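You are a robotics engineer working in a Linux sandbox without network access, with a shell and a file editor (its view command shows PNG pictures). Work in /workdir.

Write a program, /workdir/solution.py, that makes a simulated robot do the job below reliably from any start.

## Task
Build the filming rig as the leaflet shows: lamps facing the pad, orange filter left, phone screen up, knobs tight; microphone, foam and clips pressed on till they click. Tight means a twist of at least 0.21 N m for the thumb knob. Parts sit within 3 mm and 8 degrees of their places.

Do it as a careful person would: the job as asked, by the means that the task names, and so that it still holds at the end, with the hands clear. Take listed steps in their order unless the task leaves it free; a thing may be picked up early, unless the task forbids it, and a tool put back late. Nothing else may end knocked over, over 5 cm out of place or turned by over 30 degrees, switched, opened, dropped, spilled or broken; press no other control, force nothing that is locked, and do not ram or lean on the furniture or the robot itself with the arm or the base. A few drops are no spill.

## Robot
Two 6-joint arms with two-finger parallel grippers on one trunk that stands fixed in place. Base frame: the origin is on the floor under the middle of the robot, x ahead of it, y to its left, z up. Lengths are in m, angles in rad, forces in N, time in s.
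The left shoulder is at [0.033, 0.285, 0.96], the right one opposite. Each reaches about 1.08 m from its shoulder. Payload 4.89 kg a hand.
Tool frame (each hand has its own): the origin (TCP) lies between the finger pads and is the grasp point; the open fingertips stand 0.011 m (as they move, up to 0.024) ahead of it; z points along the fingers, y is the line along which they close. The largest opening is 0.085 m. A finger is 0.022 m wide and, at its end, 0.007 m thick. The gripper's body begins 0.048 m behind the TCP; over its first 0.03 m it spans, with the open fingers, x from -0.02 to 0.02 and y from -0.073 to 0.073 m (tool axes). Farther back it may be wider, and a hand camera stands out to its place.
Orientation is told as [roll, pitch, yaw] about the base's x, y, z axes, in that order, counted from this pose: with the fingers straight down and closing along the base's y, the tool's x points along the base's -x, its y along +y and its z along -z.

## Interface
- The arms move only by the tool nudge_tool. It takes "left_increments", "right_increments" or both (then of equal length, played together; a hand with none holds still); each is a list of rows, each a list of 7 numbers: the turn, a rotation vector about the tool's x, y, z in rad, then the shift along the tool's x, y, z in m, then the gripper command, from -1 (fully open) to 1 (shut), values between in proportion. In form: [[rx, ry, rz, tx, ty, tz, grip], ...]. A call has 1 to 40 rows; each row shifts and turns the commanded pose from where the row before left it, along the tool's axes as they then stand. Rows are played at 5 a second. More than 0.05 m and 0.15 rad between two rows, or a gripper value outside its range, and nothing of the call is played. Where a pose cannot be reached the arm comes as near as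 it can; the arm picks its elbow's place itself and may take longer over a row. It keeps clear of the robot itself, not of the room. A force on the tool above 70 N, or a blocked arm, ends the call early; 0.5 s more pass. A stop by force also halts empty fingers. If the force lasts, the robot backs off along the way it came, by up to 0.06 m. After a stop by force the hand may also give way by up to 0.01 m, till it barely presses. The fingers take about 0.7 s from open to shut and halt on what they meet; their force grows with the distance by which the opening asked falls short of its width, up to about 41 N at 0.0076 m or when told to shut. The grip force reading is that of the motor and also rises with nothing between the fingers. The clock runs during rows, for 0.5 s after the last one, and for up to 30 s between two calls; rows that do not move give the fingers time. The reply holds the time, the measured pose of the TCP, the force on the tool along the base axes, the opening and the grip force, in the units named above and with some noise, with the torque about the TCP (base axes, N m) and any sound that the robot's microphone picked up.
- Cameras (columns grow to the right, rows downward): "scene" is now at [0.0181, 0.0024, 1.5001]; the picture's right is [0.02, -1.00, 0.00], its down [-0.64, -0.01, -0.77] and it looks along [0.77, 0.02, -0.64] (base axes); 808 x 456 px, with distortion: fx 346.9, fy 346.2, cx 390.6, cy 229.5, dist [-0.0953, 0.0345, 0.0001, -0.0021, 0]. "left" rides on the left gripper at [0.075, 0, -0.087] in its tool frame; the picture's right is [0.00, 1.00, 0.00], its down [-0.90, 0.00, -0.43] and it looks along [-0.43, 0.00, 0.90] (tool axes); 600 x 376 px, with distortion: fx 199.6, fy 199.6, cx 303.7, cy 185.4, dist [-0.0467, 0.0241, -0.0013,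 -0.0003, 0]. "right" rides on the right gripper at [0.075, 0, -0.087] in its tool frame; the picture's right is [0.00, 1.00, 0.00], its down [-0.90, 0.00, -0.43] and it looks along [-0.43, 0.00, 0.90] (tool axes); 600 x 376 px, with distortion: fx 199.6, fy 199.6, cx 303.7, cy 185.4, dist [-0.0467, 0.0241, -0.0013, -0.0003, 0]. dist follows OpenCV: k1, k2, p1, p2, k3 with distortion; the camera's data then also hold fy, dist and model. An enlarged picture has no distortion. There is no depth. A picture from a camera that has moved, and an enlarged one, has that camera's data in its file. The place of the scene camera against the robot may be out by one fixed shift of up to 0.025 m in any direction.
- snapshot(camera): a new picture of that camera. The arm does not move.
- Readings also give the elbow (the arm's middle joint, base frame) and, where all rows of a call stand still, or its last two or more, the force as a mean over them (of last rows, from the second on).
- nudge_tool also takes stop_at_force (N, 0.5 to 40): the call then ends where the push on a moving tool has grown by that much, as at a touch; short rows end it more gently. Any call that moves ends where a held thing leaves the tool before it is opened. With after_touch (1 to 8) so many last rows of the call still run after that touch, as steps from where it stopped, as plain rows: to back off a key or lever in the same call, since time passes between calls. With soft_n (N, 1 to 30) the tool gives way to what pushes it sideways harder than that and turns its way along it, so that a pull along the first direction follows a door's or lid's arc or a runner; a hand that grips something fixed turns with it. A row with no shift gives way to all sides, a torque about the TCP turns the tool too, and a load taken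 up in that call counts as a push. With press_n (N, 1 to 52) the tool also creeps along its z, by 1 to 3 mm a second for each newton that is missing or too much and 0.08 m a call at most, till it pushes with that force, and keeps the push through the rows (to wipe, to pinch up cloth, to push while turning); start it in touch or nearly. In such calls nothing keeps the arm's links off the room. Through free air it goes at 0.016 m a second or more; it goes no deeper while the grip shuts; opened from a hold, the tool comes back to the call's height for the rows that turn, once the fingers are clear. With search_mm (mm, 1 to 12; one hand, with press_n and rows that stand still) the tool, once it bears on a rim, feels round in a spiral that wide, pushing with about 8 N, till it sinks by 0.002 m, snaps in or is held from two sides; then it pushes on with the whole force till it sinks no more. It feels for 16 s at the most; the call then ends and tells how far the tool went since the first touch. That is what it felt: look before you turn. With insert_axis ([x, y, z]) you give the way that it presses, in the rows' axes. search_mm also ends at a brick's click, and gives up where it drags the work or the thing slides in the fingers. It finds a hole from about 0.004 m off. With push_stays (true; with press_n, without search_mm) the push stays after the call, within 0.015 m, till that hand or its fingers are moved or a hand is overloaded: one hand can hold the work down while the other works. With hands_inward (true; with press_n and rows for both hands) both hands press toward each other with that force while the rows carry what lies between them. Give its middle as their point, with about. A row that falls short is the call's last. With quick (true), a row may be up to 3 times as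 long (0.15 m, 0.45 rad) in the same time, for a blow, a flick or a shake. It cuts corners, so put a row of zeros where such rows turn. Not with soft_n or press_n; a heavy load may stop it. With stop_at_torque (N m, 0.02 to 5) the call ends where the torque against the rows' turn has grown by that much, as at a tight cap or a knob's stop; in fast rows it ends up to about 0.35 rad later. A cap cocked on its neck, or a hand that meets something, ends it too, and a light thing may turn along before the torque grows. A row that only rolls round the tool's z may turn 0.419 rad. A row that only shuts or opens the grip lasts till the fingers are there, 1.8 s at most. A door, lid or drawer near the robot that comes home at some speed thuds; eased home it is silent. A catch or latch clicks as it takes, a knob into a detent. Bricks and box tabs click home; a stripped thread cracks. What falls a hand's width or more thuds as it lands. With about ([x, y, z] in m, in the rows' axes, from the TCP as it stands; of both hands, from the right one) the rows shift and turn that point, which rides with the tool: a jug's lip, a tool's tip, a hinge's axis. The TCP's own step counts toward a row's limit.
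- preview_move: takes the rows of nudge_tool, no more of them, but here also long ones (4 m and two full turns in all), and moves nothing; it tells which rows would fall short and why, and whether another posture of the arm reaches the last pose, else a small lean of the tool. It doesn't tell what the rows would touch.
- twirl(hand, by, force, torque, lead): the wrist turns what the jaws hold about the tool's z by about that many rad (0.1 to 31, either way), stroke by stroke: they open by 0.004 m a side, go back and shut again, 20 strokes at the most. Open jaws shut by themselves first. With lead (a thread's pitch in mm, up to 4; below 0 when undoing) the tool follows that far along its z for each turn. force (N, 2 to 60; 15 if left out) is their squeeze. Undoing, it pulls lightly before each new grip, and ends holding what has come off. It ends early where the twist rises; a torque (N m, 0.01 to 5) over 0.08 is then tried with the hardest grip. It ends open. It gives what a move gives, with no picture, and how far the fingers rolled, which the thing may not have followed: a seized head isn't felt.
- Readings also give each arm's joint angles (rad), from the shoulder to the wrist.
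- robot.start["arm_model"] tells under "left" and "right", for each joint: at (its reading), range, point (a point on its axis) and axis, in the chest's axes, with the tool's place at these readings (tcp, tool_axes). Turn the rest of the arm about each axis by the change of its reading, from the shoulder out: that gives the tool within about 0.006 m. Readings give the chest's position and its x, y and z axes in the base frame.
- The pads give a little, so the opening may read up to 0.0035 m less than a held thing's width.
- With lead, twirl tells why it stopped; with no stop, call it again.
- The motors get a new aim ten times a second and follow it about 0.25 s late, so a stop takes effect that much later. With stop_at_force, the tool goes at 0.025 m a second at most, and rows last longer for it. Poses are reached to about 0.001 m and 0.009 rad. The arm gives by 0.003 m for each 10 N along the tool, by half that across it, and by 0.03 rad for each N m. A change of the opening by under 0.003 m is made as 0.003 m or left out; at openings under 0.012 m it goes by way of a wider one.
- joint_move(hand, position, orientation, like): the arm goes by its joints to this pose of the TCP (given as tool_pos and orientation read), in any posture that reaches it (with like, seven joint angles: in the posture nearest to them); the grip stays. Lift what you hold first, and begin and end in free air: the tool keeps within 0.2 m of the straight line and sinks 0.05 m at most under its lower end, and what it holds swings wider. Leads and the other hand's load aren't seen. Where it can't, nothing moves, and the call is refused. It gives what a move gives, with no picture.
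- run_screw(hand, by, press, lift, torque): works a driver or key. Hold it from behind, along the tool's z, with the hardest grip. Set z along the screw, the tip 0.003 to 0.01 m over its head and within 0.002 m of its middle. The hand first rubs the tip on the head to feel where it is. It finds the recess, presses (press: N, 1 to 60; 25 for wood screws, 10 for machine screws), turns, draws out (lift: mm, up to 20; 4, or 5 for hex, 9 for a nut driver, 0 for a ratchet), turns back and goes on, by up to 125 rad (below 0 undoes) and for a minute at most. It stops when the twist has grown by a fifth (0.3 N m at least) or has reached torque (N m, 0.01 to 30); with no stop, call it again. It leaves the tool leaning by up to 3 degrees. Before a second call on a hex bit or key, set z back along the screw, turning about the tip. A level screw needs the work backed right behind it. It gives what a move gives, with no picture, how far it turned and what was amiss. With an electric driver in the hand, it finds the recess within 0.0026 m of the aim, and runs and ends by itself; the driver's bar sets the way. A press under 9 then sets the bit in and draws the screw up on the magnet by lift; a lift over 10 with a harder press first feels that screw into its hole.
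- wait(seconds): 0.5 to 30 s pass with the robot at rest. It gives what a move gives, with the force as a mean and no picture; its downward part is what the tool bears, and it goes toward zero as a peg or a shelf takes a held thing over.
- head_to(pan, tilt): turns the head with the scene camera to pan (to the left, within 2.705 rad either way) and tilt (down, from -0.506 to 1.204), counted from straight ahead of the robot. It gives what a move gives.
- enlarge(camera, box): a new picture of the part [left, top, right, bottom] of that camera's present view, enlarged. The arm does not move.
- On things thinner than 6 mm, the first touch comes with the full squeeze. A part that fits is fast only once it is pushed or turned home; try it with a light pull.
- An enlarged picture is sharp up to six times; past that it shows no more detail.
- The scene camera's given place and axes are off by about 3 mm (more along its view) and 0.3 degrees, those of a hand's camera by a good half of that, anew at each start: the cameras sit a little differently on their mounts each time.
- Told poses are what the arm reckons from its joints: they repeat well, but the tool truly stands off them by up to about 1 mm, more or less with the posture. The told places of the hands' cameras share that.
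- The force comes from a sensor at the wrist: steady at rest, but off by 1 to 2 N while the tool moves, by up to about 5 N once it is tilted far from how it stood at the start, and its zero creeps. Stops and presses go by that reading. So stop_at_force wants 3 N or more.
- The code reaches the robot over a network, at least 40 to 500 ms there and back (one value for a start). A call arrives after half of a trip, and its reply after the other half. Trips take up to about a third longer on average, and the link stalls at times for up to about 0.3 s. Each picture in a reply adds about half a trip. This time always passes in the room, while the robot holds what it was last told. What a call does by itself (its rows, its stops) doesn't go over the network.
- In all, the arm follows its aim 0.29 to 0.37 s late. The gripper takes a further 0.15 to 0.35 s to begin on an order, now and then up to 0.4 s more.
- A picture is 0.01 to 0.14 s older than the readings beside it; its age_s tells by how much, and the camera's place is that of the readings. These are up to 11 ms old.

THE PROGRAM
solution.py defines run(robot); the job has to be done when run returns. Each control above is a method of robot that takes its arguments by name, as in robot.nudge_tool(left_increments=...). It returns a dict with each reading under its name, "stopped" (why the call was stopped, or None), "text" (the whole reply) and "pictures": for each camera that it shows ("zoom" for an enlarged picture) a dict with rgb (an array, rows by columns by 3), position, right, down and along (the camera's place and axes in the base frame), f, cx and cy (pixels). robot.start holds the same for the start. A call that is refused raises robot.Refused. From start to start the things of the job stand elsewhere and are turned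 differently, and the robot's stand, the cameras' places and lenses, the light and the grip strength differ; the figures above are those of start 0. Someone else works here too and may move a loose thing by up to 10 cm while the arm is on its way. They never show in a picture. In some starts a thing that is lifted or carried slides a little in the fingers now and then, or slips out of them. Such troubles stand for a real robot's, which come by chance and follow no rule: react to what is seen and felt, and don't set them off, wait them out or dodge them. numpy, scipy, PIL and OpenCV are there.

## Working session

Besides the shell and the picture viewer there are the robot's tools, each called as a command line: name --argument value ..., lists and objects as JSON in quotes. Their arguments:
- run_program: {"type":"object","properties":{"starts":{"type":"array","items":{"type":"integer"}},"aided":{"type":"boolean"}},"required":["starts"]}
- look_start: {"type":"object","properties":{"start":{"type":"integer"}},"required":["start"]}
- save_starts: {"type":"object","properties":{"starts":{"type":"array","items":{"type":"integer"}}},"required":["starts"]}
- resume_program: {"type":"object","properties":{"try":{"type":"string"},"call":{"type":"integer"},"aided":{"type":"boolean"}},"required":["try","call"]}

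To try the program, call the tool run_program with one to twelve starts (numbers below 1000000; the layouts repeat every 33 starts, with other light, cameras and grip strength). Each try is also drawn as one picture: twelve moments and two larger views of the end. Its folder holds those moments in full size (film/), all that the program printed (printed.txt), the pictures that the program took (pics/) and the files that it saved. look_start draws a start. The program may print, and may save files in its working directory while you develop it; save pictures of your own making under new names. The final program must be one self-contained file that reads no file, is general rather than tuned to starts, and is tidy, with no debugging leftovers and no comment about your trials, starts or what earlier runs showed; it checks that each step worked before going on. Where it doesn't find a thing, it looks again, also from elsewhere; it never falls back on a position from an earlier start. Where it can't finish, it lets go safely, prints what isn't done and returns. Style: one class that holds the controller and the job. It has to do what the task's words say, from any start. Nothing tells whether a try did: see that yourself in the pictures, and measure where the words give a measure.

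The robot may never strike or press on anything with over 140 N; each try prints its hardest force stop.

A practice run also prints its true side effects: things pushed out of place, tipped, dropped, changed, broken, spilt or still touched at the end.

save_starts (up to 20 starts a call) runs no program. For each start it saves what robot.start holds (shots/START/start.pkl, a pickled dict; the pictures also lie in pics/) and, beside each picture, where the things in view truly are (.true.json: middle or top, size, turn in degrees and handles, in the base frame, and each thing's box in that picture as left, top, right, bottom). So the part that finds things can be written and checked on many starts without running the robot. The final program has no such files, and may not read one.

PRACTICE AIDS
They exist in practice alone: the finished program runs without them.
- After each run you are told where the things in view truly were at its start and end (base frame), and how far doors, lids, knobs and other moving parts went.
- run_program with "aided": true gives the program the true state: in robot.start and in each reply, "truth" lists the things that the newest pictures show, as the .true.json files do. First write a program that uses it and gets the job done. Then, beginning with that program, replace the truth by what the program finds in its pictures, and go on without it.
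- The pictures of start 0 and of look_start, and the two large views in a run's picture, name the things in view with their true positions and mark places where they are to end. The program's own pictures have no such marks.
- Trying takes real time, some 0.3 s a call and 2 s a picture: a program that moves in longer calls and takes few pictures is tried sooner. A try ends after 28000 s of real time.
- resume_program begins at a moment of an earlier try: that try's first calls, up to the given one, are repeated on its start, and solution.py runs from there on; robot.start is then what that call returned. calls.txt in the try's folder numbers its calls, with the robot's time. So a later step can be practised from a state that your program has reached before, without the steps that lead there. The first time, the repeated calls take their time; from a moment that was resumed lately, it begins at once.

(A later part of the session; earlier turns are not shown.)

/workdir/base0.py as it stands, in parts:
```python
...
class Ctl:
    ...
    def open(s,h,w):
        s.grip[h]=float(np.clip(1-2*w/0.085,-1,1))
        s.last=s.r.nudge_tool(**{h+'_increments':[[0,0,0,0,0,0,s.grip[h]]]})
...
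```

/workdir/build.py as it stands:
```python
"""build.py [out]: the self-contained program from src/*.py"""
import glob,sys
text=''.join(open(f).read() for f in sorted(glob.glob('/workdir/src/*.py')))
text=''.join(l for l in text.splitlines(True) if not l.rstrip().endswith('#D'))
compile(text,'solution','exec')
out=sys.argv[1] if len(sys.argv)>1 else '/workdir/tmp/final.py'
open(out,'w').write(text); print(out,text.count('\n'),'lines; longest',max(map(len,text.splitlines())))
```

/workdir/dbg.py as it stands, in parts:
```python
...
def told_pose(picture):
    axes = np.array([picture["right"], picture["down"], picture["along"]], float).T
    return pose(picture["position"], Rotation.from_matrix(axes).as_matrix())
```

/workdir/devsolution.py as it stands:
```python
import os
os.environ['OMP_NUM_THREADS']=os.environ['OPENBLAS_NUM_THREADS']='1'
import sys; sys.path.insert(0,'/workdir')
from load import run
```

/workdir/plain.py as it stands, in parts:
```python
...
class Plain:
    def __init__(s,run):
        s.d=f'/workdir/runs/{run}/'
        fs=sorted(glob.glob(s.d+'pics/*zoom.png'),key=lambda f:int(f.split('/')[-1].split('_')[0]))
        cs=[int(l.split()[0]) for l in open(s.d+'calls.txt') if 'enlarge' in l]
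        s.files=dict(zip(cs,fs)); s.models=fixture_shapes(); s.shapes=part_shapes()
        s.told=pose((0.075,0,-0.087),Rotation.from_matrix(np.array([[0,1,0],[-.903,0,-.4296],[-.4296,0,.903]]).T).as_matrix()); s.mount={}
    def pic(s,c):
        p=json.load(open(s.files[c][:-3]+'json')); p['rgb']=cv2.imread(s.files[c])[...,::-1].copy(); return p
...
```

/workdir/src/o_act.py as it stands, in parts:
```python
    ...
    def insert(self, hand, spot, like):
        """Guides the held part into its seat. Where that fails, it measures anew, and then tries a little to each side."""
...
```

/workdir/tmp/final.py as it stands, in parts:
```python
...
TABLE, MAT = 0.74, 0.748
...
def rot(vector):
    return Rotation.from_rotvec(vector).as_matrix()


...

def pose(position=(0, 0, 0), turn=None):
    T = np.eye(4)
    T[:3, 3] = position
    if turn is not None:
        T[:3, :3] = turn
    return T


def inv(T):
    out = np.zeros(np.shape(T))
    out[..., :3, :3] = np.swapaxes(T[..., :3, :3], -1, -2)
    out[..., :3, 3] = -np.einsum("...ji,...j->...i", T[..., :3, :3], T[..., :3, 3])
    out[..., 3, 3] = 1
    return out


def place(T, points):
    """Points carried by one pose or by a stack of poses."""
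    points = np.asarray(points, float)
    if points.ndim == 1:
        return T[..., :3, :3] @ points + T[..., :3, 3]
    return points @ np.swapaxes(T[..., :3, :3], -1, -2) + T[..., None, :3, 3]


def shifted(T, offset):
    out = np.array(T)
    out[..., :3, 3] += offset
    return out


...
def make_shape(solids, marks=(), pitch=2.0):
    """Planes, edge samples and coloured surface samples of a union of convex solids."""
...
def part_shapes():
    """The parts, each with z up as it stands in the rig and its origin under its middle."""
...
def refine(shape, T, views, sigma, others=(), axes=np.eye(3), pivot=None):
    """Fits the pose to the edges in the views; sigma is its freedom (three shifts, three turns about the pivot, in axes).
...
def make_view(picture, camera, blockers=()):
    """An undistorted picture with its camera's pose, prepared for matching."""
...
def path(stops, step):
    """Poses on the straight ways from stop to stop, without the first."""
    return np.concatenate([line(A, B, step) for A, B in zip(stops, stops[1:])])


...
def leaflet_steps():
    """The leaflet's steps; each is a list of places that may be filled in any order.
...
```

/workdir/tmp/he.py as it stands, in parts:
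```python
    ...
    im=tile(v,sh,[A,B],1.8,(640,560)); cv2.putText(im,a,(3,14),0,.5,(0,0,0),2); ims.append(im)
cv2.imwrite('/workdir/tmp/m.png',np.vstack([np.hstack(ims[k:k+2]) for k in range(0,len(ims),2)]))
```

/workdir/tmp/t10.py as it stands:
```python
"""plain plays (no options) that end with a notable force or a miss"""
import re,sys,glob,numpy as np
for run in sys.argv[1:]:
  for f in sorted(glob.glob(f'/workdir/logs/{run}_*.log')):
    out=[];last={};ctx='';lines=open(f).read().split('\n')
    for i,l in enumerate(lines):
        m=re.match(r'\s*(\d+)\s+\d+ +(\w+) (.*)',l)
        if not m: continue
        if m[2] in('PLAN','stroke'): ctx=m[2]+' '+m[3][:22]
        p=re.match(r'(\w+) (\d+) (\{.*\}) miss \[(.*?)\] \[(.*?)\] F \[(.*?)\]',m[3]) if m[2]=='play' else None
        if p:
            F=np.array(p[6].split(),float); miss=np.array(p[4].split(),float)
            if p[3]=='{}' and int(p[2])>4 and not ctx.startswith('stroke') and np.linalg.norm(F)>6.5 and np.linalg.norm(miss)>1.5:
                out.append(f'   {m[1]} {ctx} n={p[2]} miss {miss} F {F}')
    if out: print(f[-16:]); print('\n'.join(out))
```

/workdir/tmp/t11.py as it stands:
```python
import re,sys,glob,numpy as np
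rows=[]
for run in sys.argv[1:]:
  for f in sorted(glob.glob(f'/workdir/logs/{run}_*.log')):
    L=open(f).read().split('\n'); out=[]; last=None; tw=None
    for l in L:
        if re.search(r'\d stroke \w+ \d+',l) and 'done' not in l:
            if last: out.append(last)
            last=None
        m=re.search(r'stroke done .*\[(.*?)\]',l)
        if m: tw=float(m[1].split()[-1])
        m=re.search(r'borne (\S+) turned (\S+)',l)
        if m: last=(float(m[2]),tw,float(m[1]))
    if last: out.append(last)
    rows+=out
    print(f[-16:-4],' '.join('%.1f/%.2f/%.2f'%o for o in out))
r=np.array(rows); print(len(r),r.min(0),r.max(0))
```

```bash
cd /workdir && export OMP_NUM_THREADS=1 PYTHONPATH=.:$PYTHONPATH; sed -n '/    def rig_shape/,/^$/p' src/m_class.py; cat > tmp/verify.py <<'E'
"""measures both knobs and both clips in the last two pictures of the whole rig"""
import sys; sys.path.insert(0,'/workdir')
from plain import *
SH=part_shapes()
steps=leaflet_steps(); spots=[s for st in steps for s in st]
def at(s): return s.at if s.host is None else at(s.host)@s.at
def solids(ss): return [(place(at(s),p),t) for s in ss for p,t in zip(SH[s.kind].solids,SH[s.kind].tones)]
frame=make_shape(solids([s for s in spots if s.kind not in('knob','clip')]),pitch=4)
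tiles=[]
for arg in sys.argv[2:]:
    st,x,y,yaw=arg.split(','); P=Plain(f'{sys.argv[1]}_start{st}')
    cs=[c for c in sorted(P.files)[-30:] if json.load(open(P.files[c][:-3]+'json'))['position'][2]>1.13 and json.load(open(P.files[c][:-3]+'json'))['f']<330][-2:]
    B=pose((float(x),float(y),TABLE),rot(np.radians(float(yaw))*Z)); views=[]
    for c in cs:
        p=P.pic(c); v=make_view(p,told_pose(p),[]); T=B
        for sig in ([.003]*3+[.006,.006,.012],[.001]*3+[.003]*3): T,sup=refine(frame,T,[v],sig)
        v.pose=inv(T)@v.pose; views.append(v)
    out=[]
    for s in spots:
        if s.kind in('knob','clip'):
            sh=SH[s.kind]; T0=at(s); oth=[(SH[o.kind],at(o)) for o in spots if o is not s]
            T=T0
            for _ in range(2): T,sup=refine(sh,T,views,[.002]*3+[.02]*3,oth)
            d=1000*(place(T,sh.middle)-place(T0,sh.middle))
            out.append('%s %.2f [%4.1f %4.1f %4.1f]'%(s.name,sup,*d))
    print(st,cs,' | '.join(out)); tiles+=[cv2.putText(cv2.resize(cv2.imread(P.files[c]),(320,200),interpolation=cv2.INTER_AREA),st,(3,16),0,.6,(0,255,255),2) for c in cs]
tiles+=[0*tiles[0]]*(-len(tiles)%4)
cv2.imwrite('tmp/m.png',np.vstack([np.hstack(tiles[i:i+4]) for i in range(0,len(tiles),4)]))
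E
python tmp/verify.py 040 190,.772,.063,24 191,.910,.163,-86 192,.798,.066,-93 193,.8,.07,17 194,.777,.043,4 195,.759,-.001,13 196,.857,.186,-175 197,.832,.036,-1 198,.824,.054,-90 199,.86,.01,-90 200,.763,.07,-89 201,.752,.018,-12
```

```text
    def rig_shape(self):
        """The base with all that is built on it, as one shape."""
        base = self.things[0]
        solids = [(place(inv(base.pose) @ thing.pose, points), tone) for thing in self.things if thing.host
                  for points, tone in zip(thing.shape.solids, thing.shape.tones)]
        return make_shape(list(zip(base.shape.solids, base.shape.tones)) + solids, pitch=4) if solids else base.shape

190 [] left knob 0.00 [ 0.0  0.0  0.0] | right knob 0.00 [ 0.0  0.0  0.0] | left clip 0.00 [ 0.0  0.0  0.0] | right clip 0.00 [ 0.0  0.0  0.0]
191 [] left knob 0.00 [ 0.0  0.0  0.0] | right knob 0.00 [ 0.0  0.0  0.0] | left clip 0.00 [ 0.0  0.0  0.0] | right clip 0.00 [ 0.0  0.0  0.0]
192 [] left knob 0.00 [ 0.0  0.0  0.0] | right knob 0.00 [ 0.0  0.0  0.0] | left clip 0.00 [ 0.0  0.0  0.0] | right clip 0.00 [ 0.0  0.0  0.0]
193 [] left knob 0.00 [ 0.0  0.0  0.0] | right knob 0.00 [ 0.0  0.0  0.0] | left clip 0.00 [ 0.0  0.0  0.0] | right clip 0.00 [ 0.0  0.0  0.0]
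194 [] left knob 0.00 [ 0.0  0.0  0.0] | right knob 0.00 [ 0.0  0.0  0.0] | left clip 0.00 [ 0.0  0.0  0.0] | right clip 0.00 [ 0.0  0.0  0.0]
195 [] left knob 0.00 [ 0.0  0.0  0.0] | right knob 0.00 [ 0.0  0.0  0.0] | left clip 0.00 [ 0.0  0.0  0.0] | right clip 0.00 [ 0.0  0.0  0.0]
196 [] left knob 0.00 [ 0.0  0.0  0.0] | right knob 0.00 [ 0.0  0.0  0.0] | left clip 0.00 [ 0.0  0.0  0.0] | right clip 0.00 [ 0.0  0.0  0.0]
197 [] left knob 0.00 [ 0.0  0.0  0.0] | right knob 0.00 [ 0.0  0.0  0.0] | left clip 0.00 [ 0.0  0.0  0.0] | right clip 0.00 [ 0.0  0.0  0.0]
198 [] left knob 0.00 [ 0.0  0.0  0.0] | right knob 0.00 [ 0.0  0.0  0.0] | left clip 0.00 [ 0.0  0.0  0.0] | right clip 0.00 [ 0.0  0.0  0.0]
199 [] left knob 0.00 [ 0.0  0.0  0.0] | right knob 0.00 [ 0.0  0.0  0.0] | left clip 0.00 [ 0.0  0.0  0.0] | right clip 0.00 [ 0.0  0.0  0.0]
200 [] left knob 0.00 [ 0.0  0.0  0.0] | right knob 0.00 [ 0.0  0.0  0.0] | left clip 0.00 [ 0.0  0.0  0.0] | right clip 0.00 [ 0.0  0.0  0.0]
201 [] left knob 0.00 [ 0.0  0.0  0.0] | right knob 0.00 [ 0.0  0.0  0.0] | left clip 0.00 [ 0.0  0.0  0.0] | right clip 0.00 [ 0.0  0.0  0.0]Traceback (most recent call last):
  File "/workdir/tmp/verify.py", line 27, in <module>
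    tiles+=[0*tiles[0]]*(-len(tiles)%4)
              ~~~~~^^^
IndexError: list index out of range
```

View /workdir/tmp/m.png

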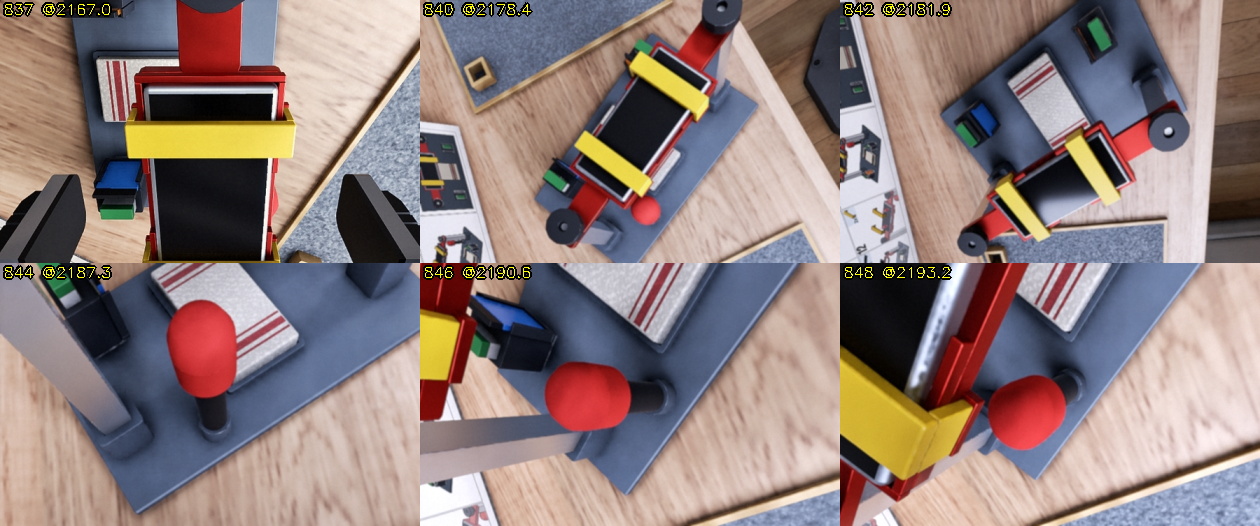

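```bash
cd /workdir && export OMP_NUM_THREADS=1 PYTHONPATH=.:$PYTHONPATH; python - <<'E'
from plain import *
P=Plain('040_start190')
for c in sorted(P.files)[-9:]:
    j=json.load(open(P.files[c][:-3]+'json')); print(c,j['position'],j['f'])
E
sed -i "s/\['position'\]\[2\]>1.13 and json.load(open(P.files\[c\]\[:-3\]+'json'))\['f'\]<330\]/['position'][2]>1.16]/" tmp/verify.py
python tmp/verify.py 040 190,.772,.063,24 191,.910,.163,-86 192,.798,.066,-93 193,.8,.07,17 194,.777,.043,4 195,.759,-.001,13 196,.857,.186,-175 197,.832,.036,-1 198,.824,.054,-90 199,.86,.01,-90 200,.763,.07,-89 201,.752,.018,-12
```

```text
825 [0.7096, 0.0273, 1.0423] 428.6
827 [0.656, 0.0436, 1.0421] 456.1
829 [0.6559, 0.0435, 1.0302] 455.9
837 [0.6563, 0.0441, 1.0567] 525.8
840 [0.7749, 0.207, 1.2236] 521.6
842 [0.7032, -0.0585, 1.2261] 522.9
844 [0.7985, 0.2398, 0.9567] 450.6
846 [0.717, 0.1925, 0.9569] 448.3
848 [0.7334, 0.1456, 0.9703] 448.0
190 [840, 842] left knob 0.64 [ 2.1 -1.8 -2.3] | right knob 0.48 [-2.3  2.9 -1.8] | left clip 0.86 [ 0.5 -0.5  1.8] | right clip 0.84 [ 0.4 -0.3  0.8]
191 [1042, 1044] left knob 0.70 [-0.9 -0.2 -2.8] | right knob 1.00 [ 0.8 -1.7 -0.6] | left clip 0.83 [-0.5 -0.4  0.2] | right clip 0.98 [-0.1 -0.1  0.1]
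192 [862, 864] left knob 0.73 [ 0.4  0.2 -0.7] | right knob 0.92 [ 0.4 -2.2 -1.5] | left clip 0.80 [ 0.8 -0.6  2.1] | right clip 0.94 [ 0.8 -0.5  1.9]
193 [842, 844] left knob 0.73 [ 0.0 -0.6 -5.1] | right knob 0.93 [-0.1 -0.1 -6.1] | left clip 0.94 [ 0.3  0.1  0.7] | right clip 0.84 [ 0.7  0.2  0.3]
194 [774, 776] left knob 0.64 [ 0.5 -1.5 -2.4] | right knob 0.75 [-1.7  1.3 -1.5] | left clip 0.93 [ 0.1  0.8  0.3] | right clip 0.95 [ 0.3  0.3 -0.5]
195 [757, 759] left knob 0.60 [-1.2  1.4 -0.6] | right knob 0.82 [-0.3  0.0 -5.3] | left clip 0.95 [-0.4  0.5 -0.2] | right clip 0.89 [-0.2  0.5  0.1]
196 [875, 877] left knob 0.94 [-0.3  0.2 -7.2] | right knob 0.96 [ 0.7  0.5 -7.6] | left clip 0.94 [-0.0 -0.3  0.9] | right clip 0.99 [ 0.1 -0.2  0.6]
197 [792, 794] left knob 0.96 [-0.1 -0.4 -7.2] | right knob 0.99 [-2.3  1.3 -1.8] | left clip 0.95 [ 0.2 -0.3  0.6] | right clip 0.85 [ 0.0 -0.5  1.9]
198 [915, 917] left knob 0.67 [-1.6 -0.6  0.2] | right knob 0.96 [ 0.6 -2.3 -0.9] | left clip 0.85 [-0.6 -0.3 -0.4] | right clip 0.88 [-0.5  0.0 -0.6]
199 [891, 893] left knob 0.69 [ 0.4 -0.4 -0.8] | right knob 0.93 [-0.6 -2.4 -1.9] | left clip 0.80 [ 1.1 -0.8  1.8] | right clip 0.90 [ 0.9 -0.9  1.7]
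200 [807, 809] left knob 0.82 [ 0.4  0.4 -5.6] | right knob 0.71 [ 0.2 -1.4 -1.6] | left clip 0.81 [ 0.3  0.0  0.1] | right clip 0.87 [ 0.3 -0.2  0.3]
201 [878, 880] left knob 0.72 [ 1.1  1.7 -3.5] | right knob 0.56 [-2.5  1.4 -2.5] | left clip 0.94 [-0.4 -0.5  0.6] | right clip 0.83 [-0.4  0.7 -0.8]
```

```bash
cd /workdir && export OMP_NUM_THREADS=1 PYTHONPATH=.:$PYTHONPATH; python - <<'E'
s=open('tmp/verify.py').read()
s=s.replace("def at(s): return s.at if s.host is None else at(s.host)@s.at","def at(s): return s.at if s.host is None else shifted(at(s.host)@s.at,-.0074*Z*(s.kind=='knob'))")
s=s.replace("""            T=T0
            for _ in range(2): T,sup=refine(sh,T,views,[.002]*3+[.02]*3,oth)
""","""            T,sup=max((refine(sh,shifted(T0,up*Z),views,[.0012]*3+[.01]*3,oth) for up in (0,.003,.006)),key=lambda f:f[1])
""")
open('tmp/verify.py','w').write(s)
E
python tmp/verify.py 040 190,.772,.063,24 191,.910,.163,-86 192,.798,.066,-93 193,.8,.07,17 194,.777,.043,4 195,.759,-.001,13 196,.857,.186,-175 197,.832,.036,-1 198,.824,.054,-90 199,.86,.01,-90 200,.763,.07,-89 201,.752,.018,-12
```

```text
190 [840, 842] left knob 0.90 [ 1.5 -0.1 -0.4] | right knob 0.87 [-0.6  0.4 -0.8] | left clip 0.88 [ 0.6  0.0  2.3] | right clip 0.85 [ 0.2 -0.1  1.7]
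191 [1042, 1044] left knob 0.92 [-0.4  0.2 -0.2] | right knob 1.00 [ 0.3  0.2  0.0] | left clip 0.86 [-0.6 -0.4  0.5] | right clip 0.98 [-0.2 -0.1  0.3]
192 [862, 864] left knob 0.88 [ 0.9  0.7  0.6] | right knob 0.94 [ 0.2 -0.1 -0.1] | left clip 0.80 [ 0.8 -0.5  1.9] | right clip 0.94 [ 0.7 -0.5  2.0]
193 [842, 844] left knob 0.95 [-0.2  0.3 -0.3] | right knob 0.94 [ 0.5 -0.3 -0.4] | left clip 0.95 [ 0.3 -0.2  1.9] | right clip 0.85 [ 0.7  0.2  0.3]
194 [774, 776] left knob 0.98 [ 0.5 -0.1 -0.2] | right knob 0.94 [ 0.3 -0.6 -0.5] | left clip 0.96 [ 0.1  0.2  0.3] | right clip 0.97 [-0.1  0.1  0.4]
195 [757, 759] left knob 0.94 [-0.8 -0.6 -1.1] | right knob 0.92 [ 0.7  0.1 -0.3] | left clip 0.98 [-0.4  0.4 -0.1] | right clip 0.88 [-0.2  0.4  0.0]
196 [875, 877] left knob 0.95 [ 0.1  0.1  1.2] | right knob 0.95 [ 0.6  0.5 -0.2] | left clip 0.94 [-0.0 -0.2  0.7] | right clip 0.99 [ 0.1 -0.1  1.7]
197 [792, 794] left knob 0.97 [-0.2 -0.3 -0.3] | right knob 0.98 [-0.0 -0.3  0.0] | left clip 0.95 [ 0.2 -0.1  0.4] | right clip 0.88 [ 0.2 -0.2  0.9]
198 [915, 917] left knob 0.92 [-0.2  0.3 -0.5] | right knob 0.98 [-0.2 -0.3 -0.2] | left clip 0.87 [-0.7 -0.3  0.0] | right clip 0.92 [-0.7 -0.0 -0.3]
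199 [891, 893] left knob 0.80 [ 0.6  0.5  0.5] | right knob 0.95 [-0.1 -0.8  2.5] | left clip 0.86 [ 1.0 -0.8  2.3] | right clip 0.89 [ 0.9 -0.7  1.2]
200 [807, 809] left knob 0.94 [-0.5  0.8 -0.3] | right knob 0.93 [ 0.3  0.3  0.3] | left clip 0.84 [ 0.2 -0.0  0.4] | right clip 0.88 [ 0.3 -0.2  0.8]
201 [878, 880] left knob 0.96 [ 0.1 -0.4 -0.8] | right knob 0.95 [ 0.0 -0.0 -1.1] | left clip 0.93 [-0.4 -0.5  0.3] | right clip 0.82 [-0.5  0.6 -0.6]
```

View /workdir/tmp/m.png

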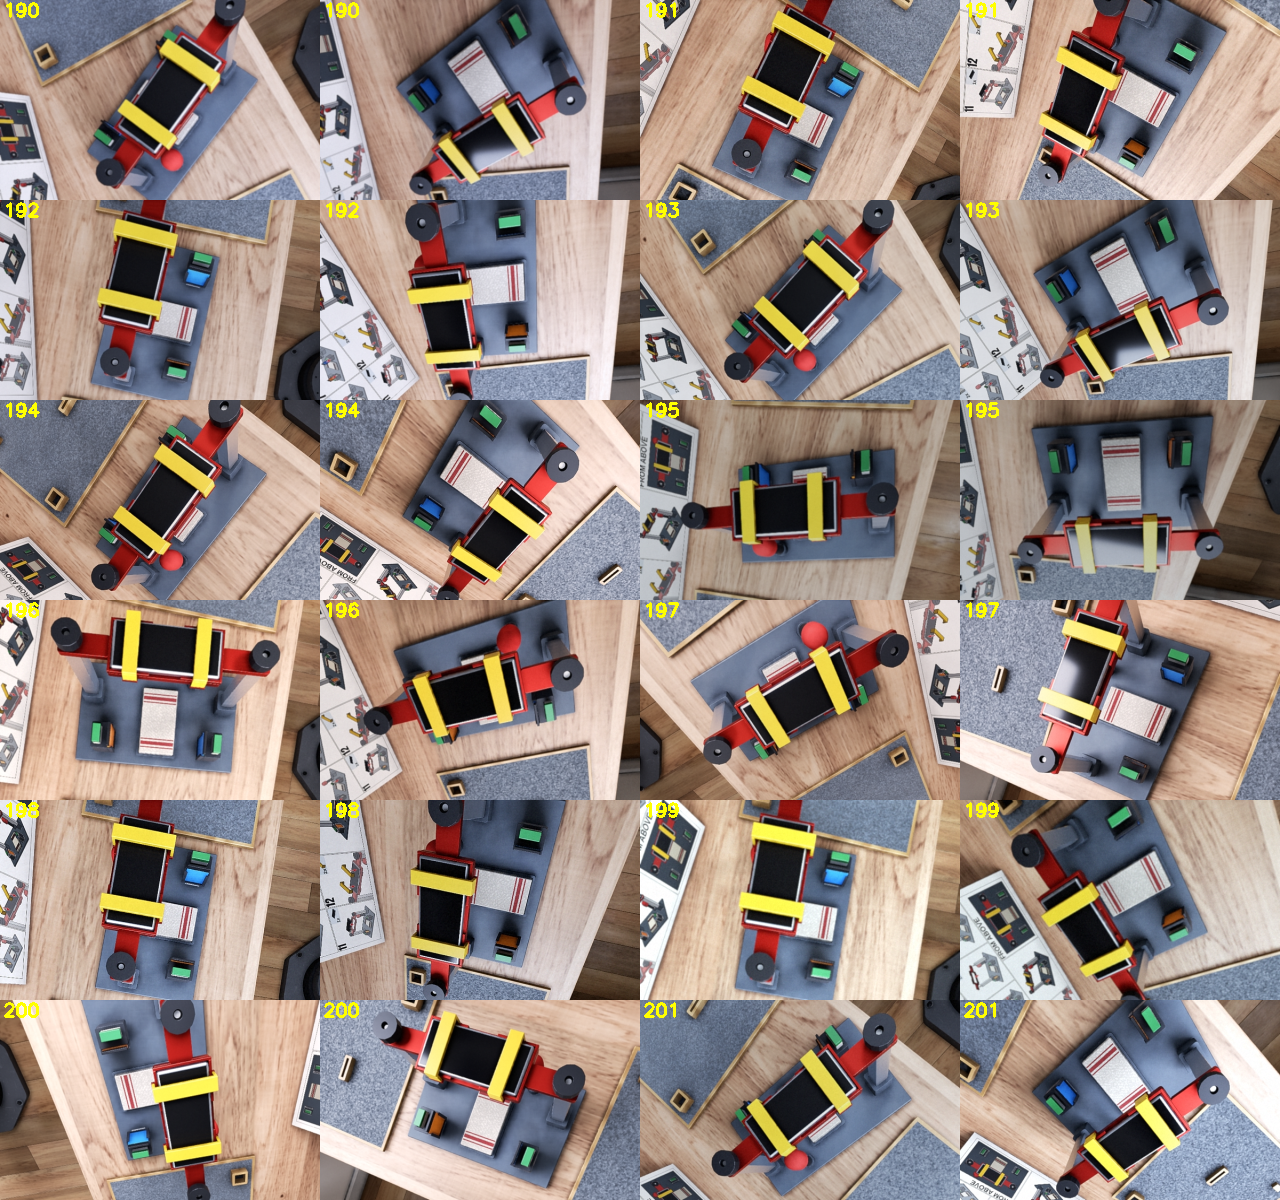

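```bash
cd /workdir && cp solution.py tmp/final_040.py && cp -r src src_bak_040 && cp devsolution.py solution.py; df -h /workdir | tail -1; du -sh runs
```

```text
/dev/vda        252G   24G   58G  30% /
22G	runs
```

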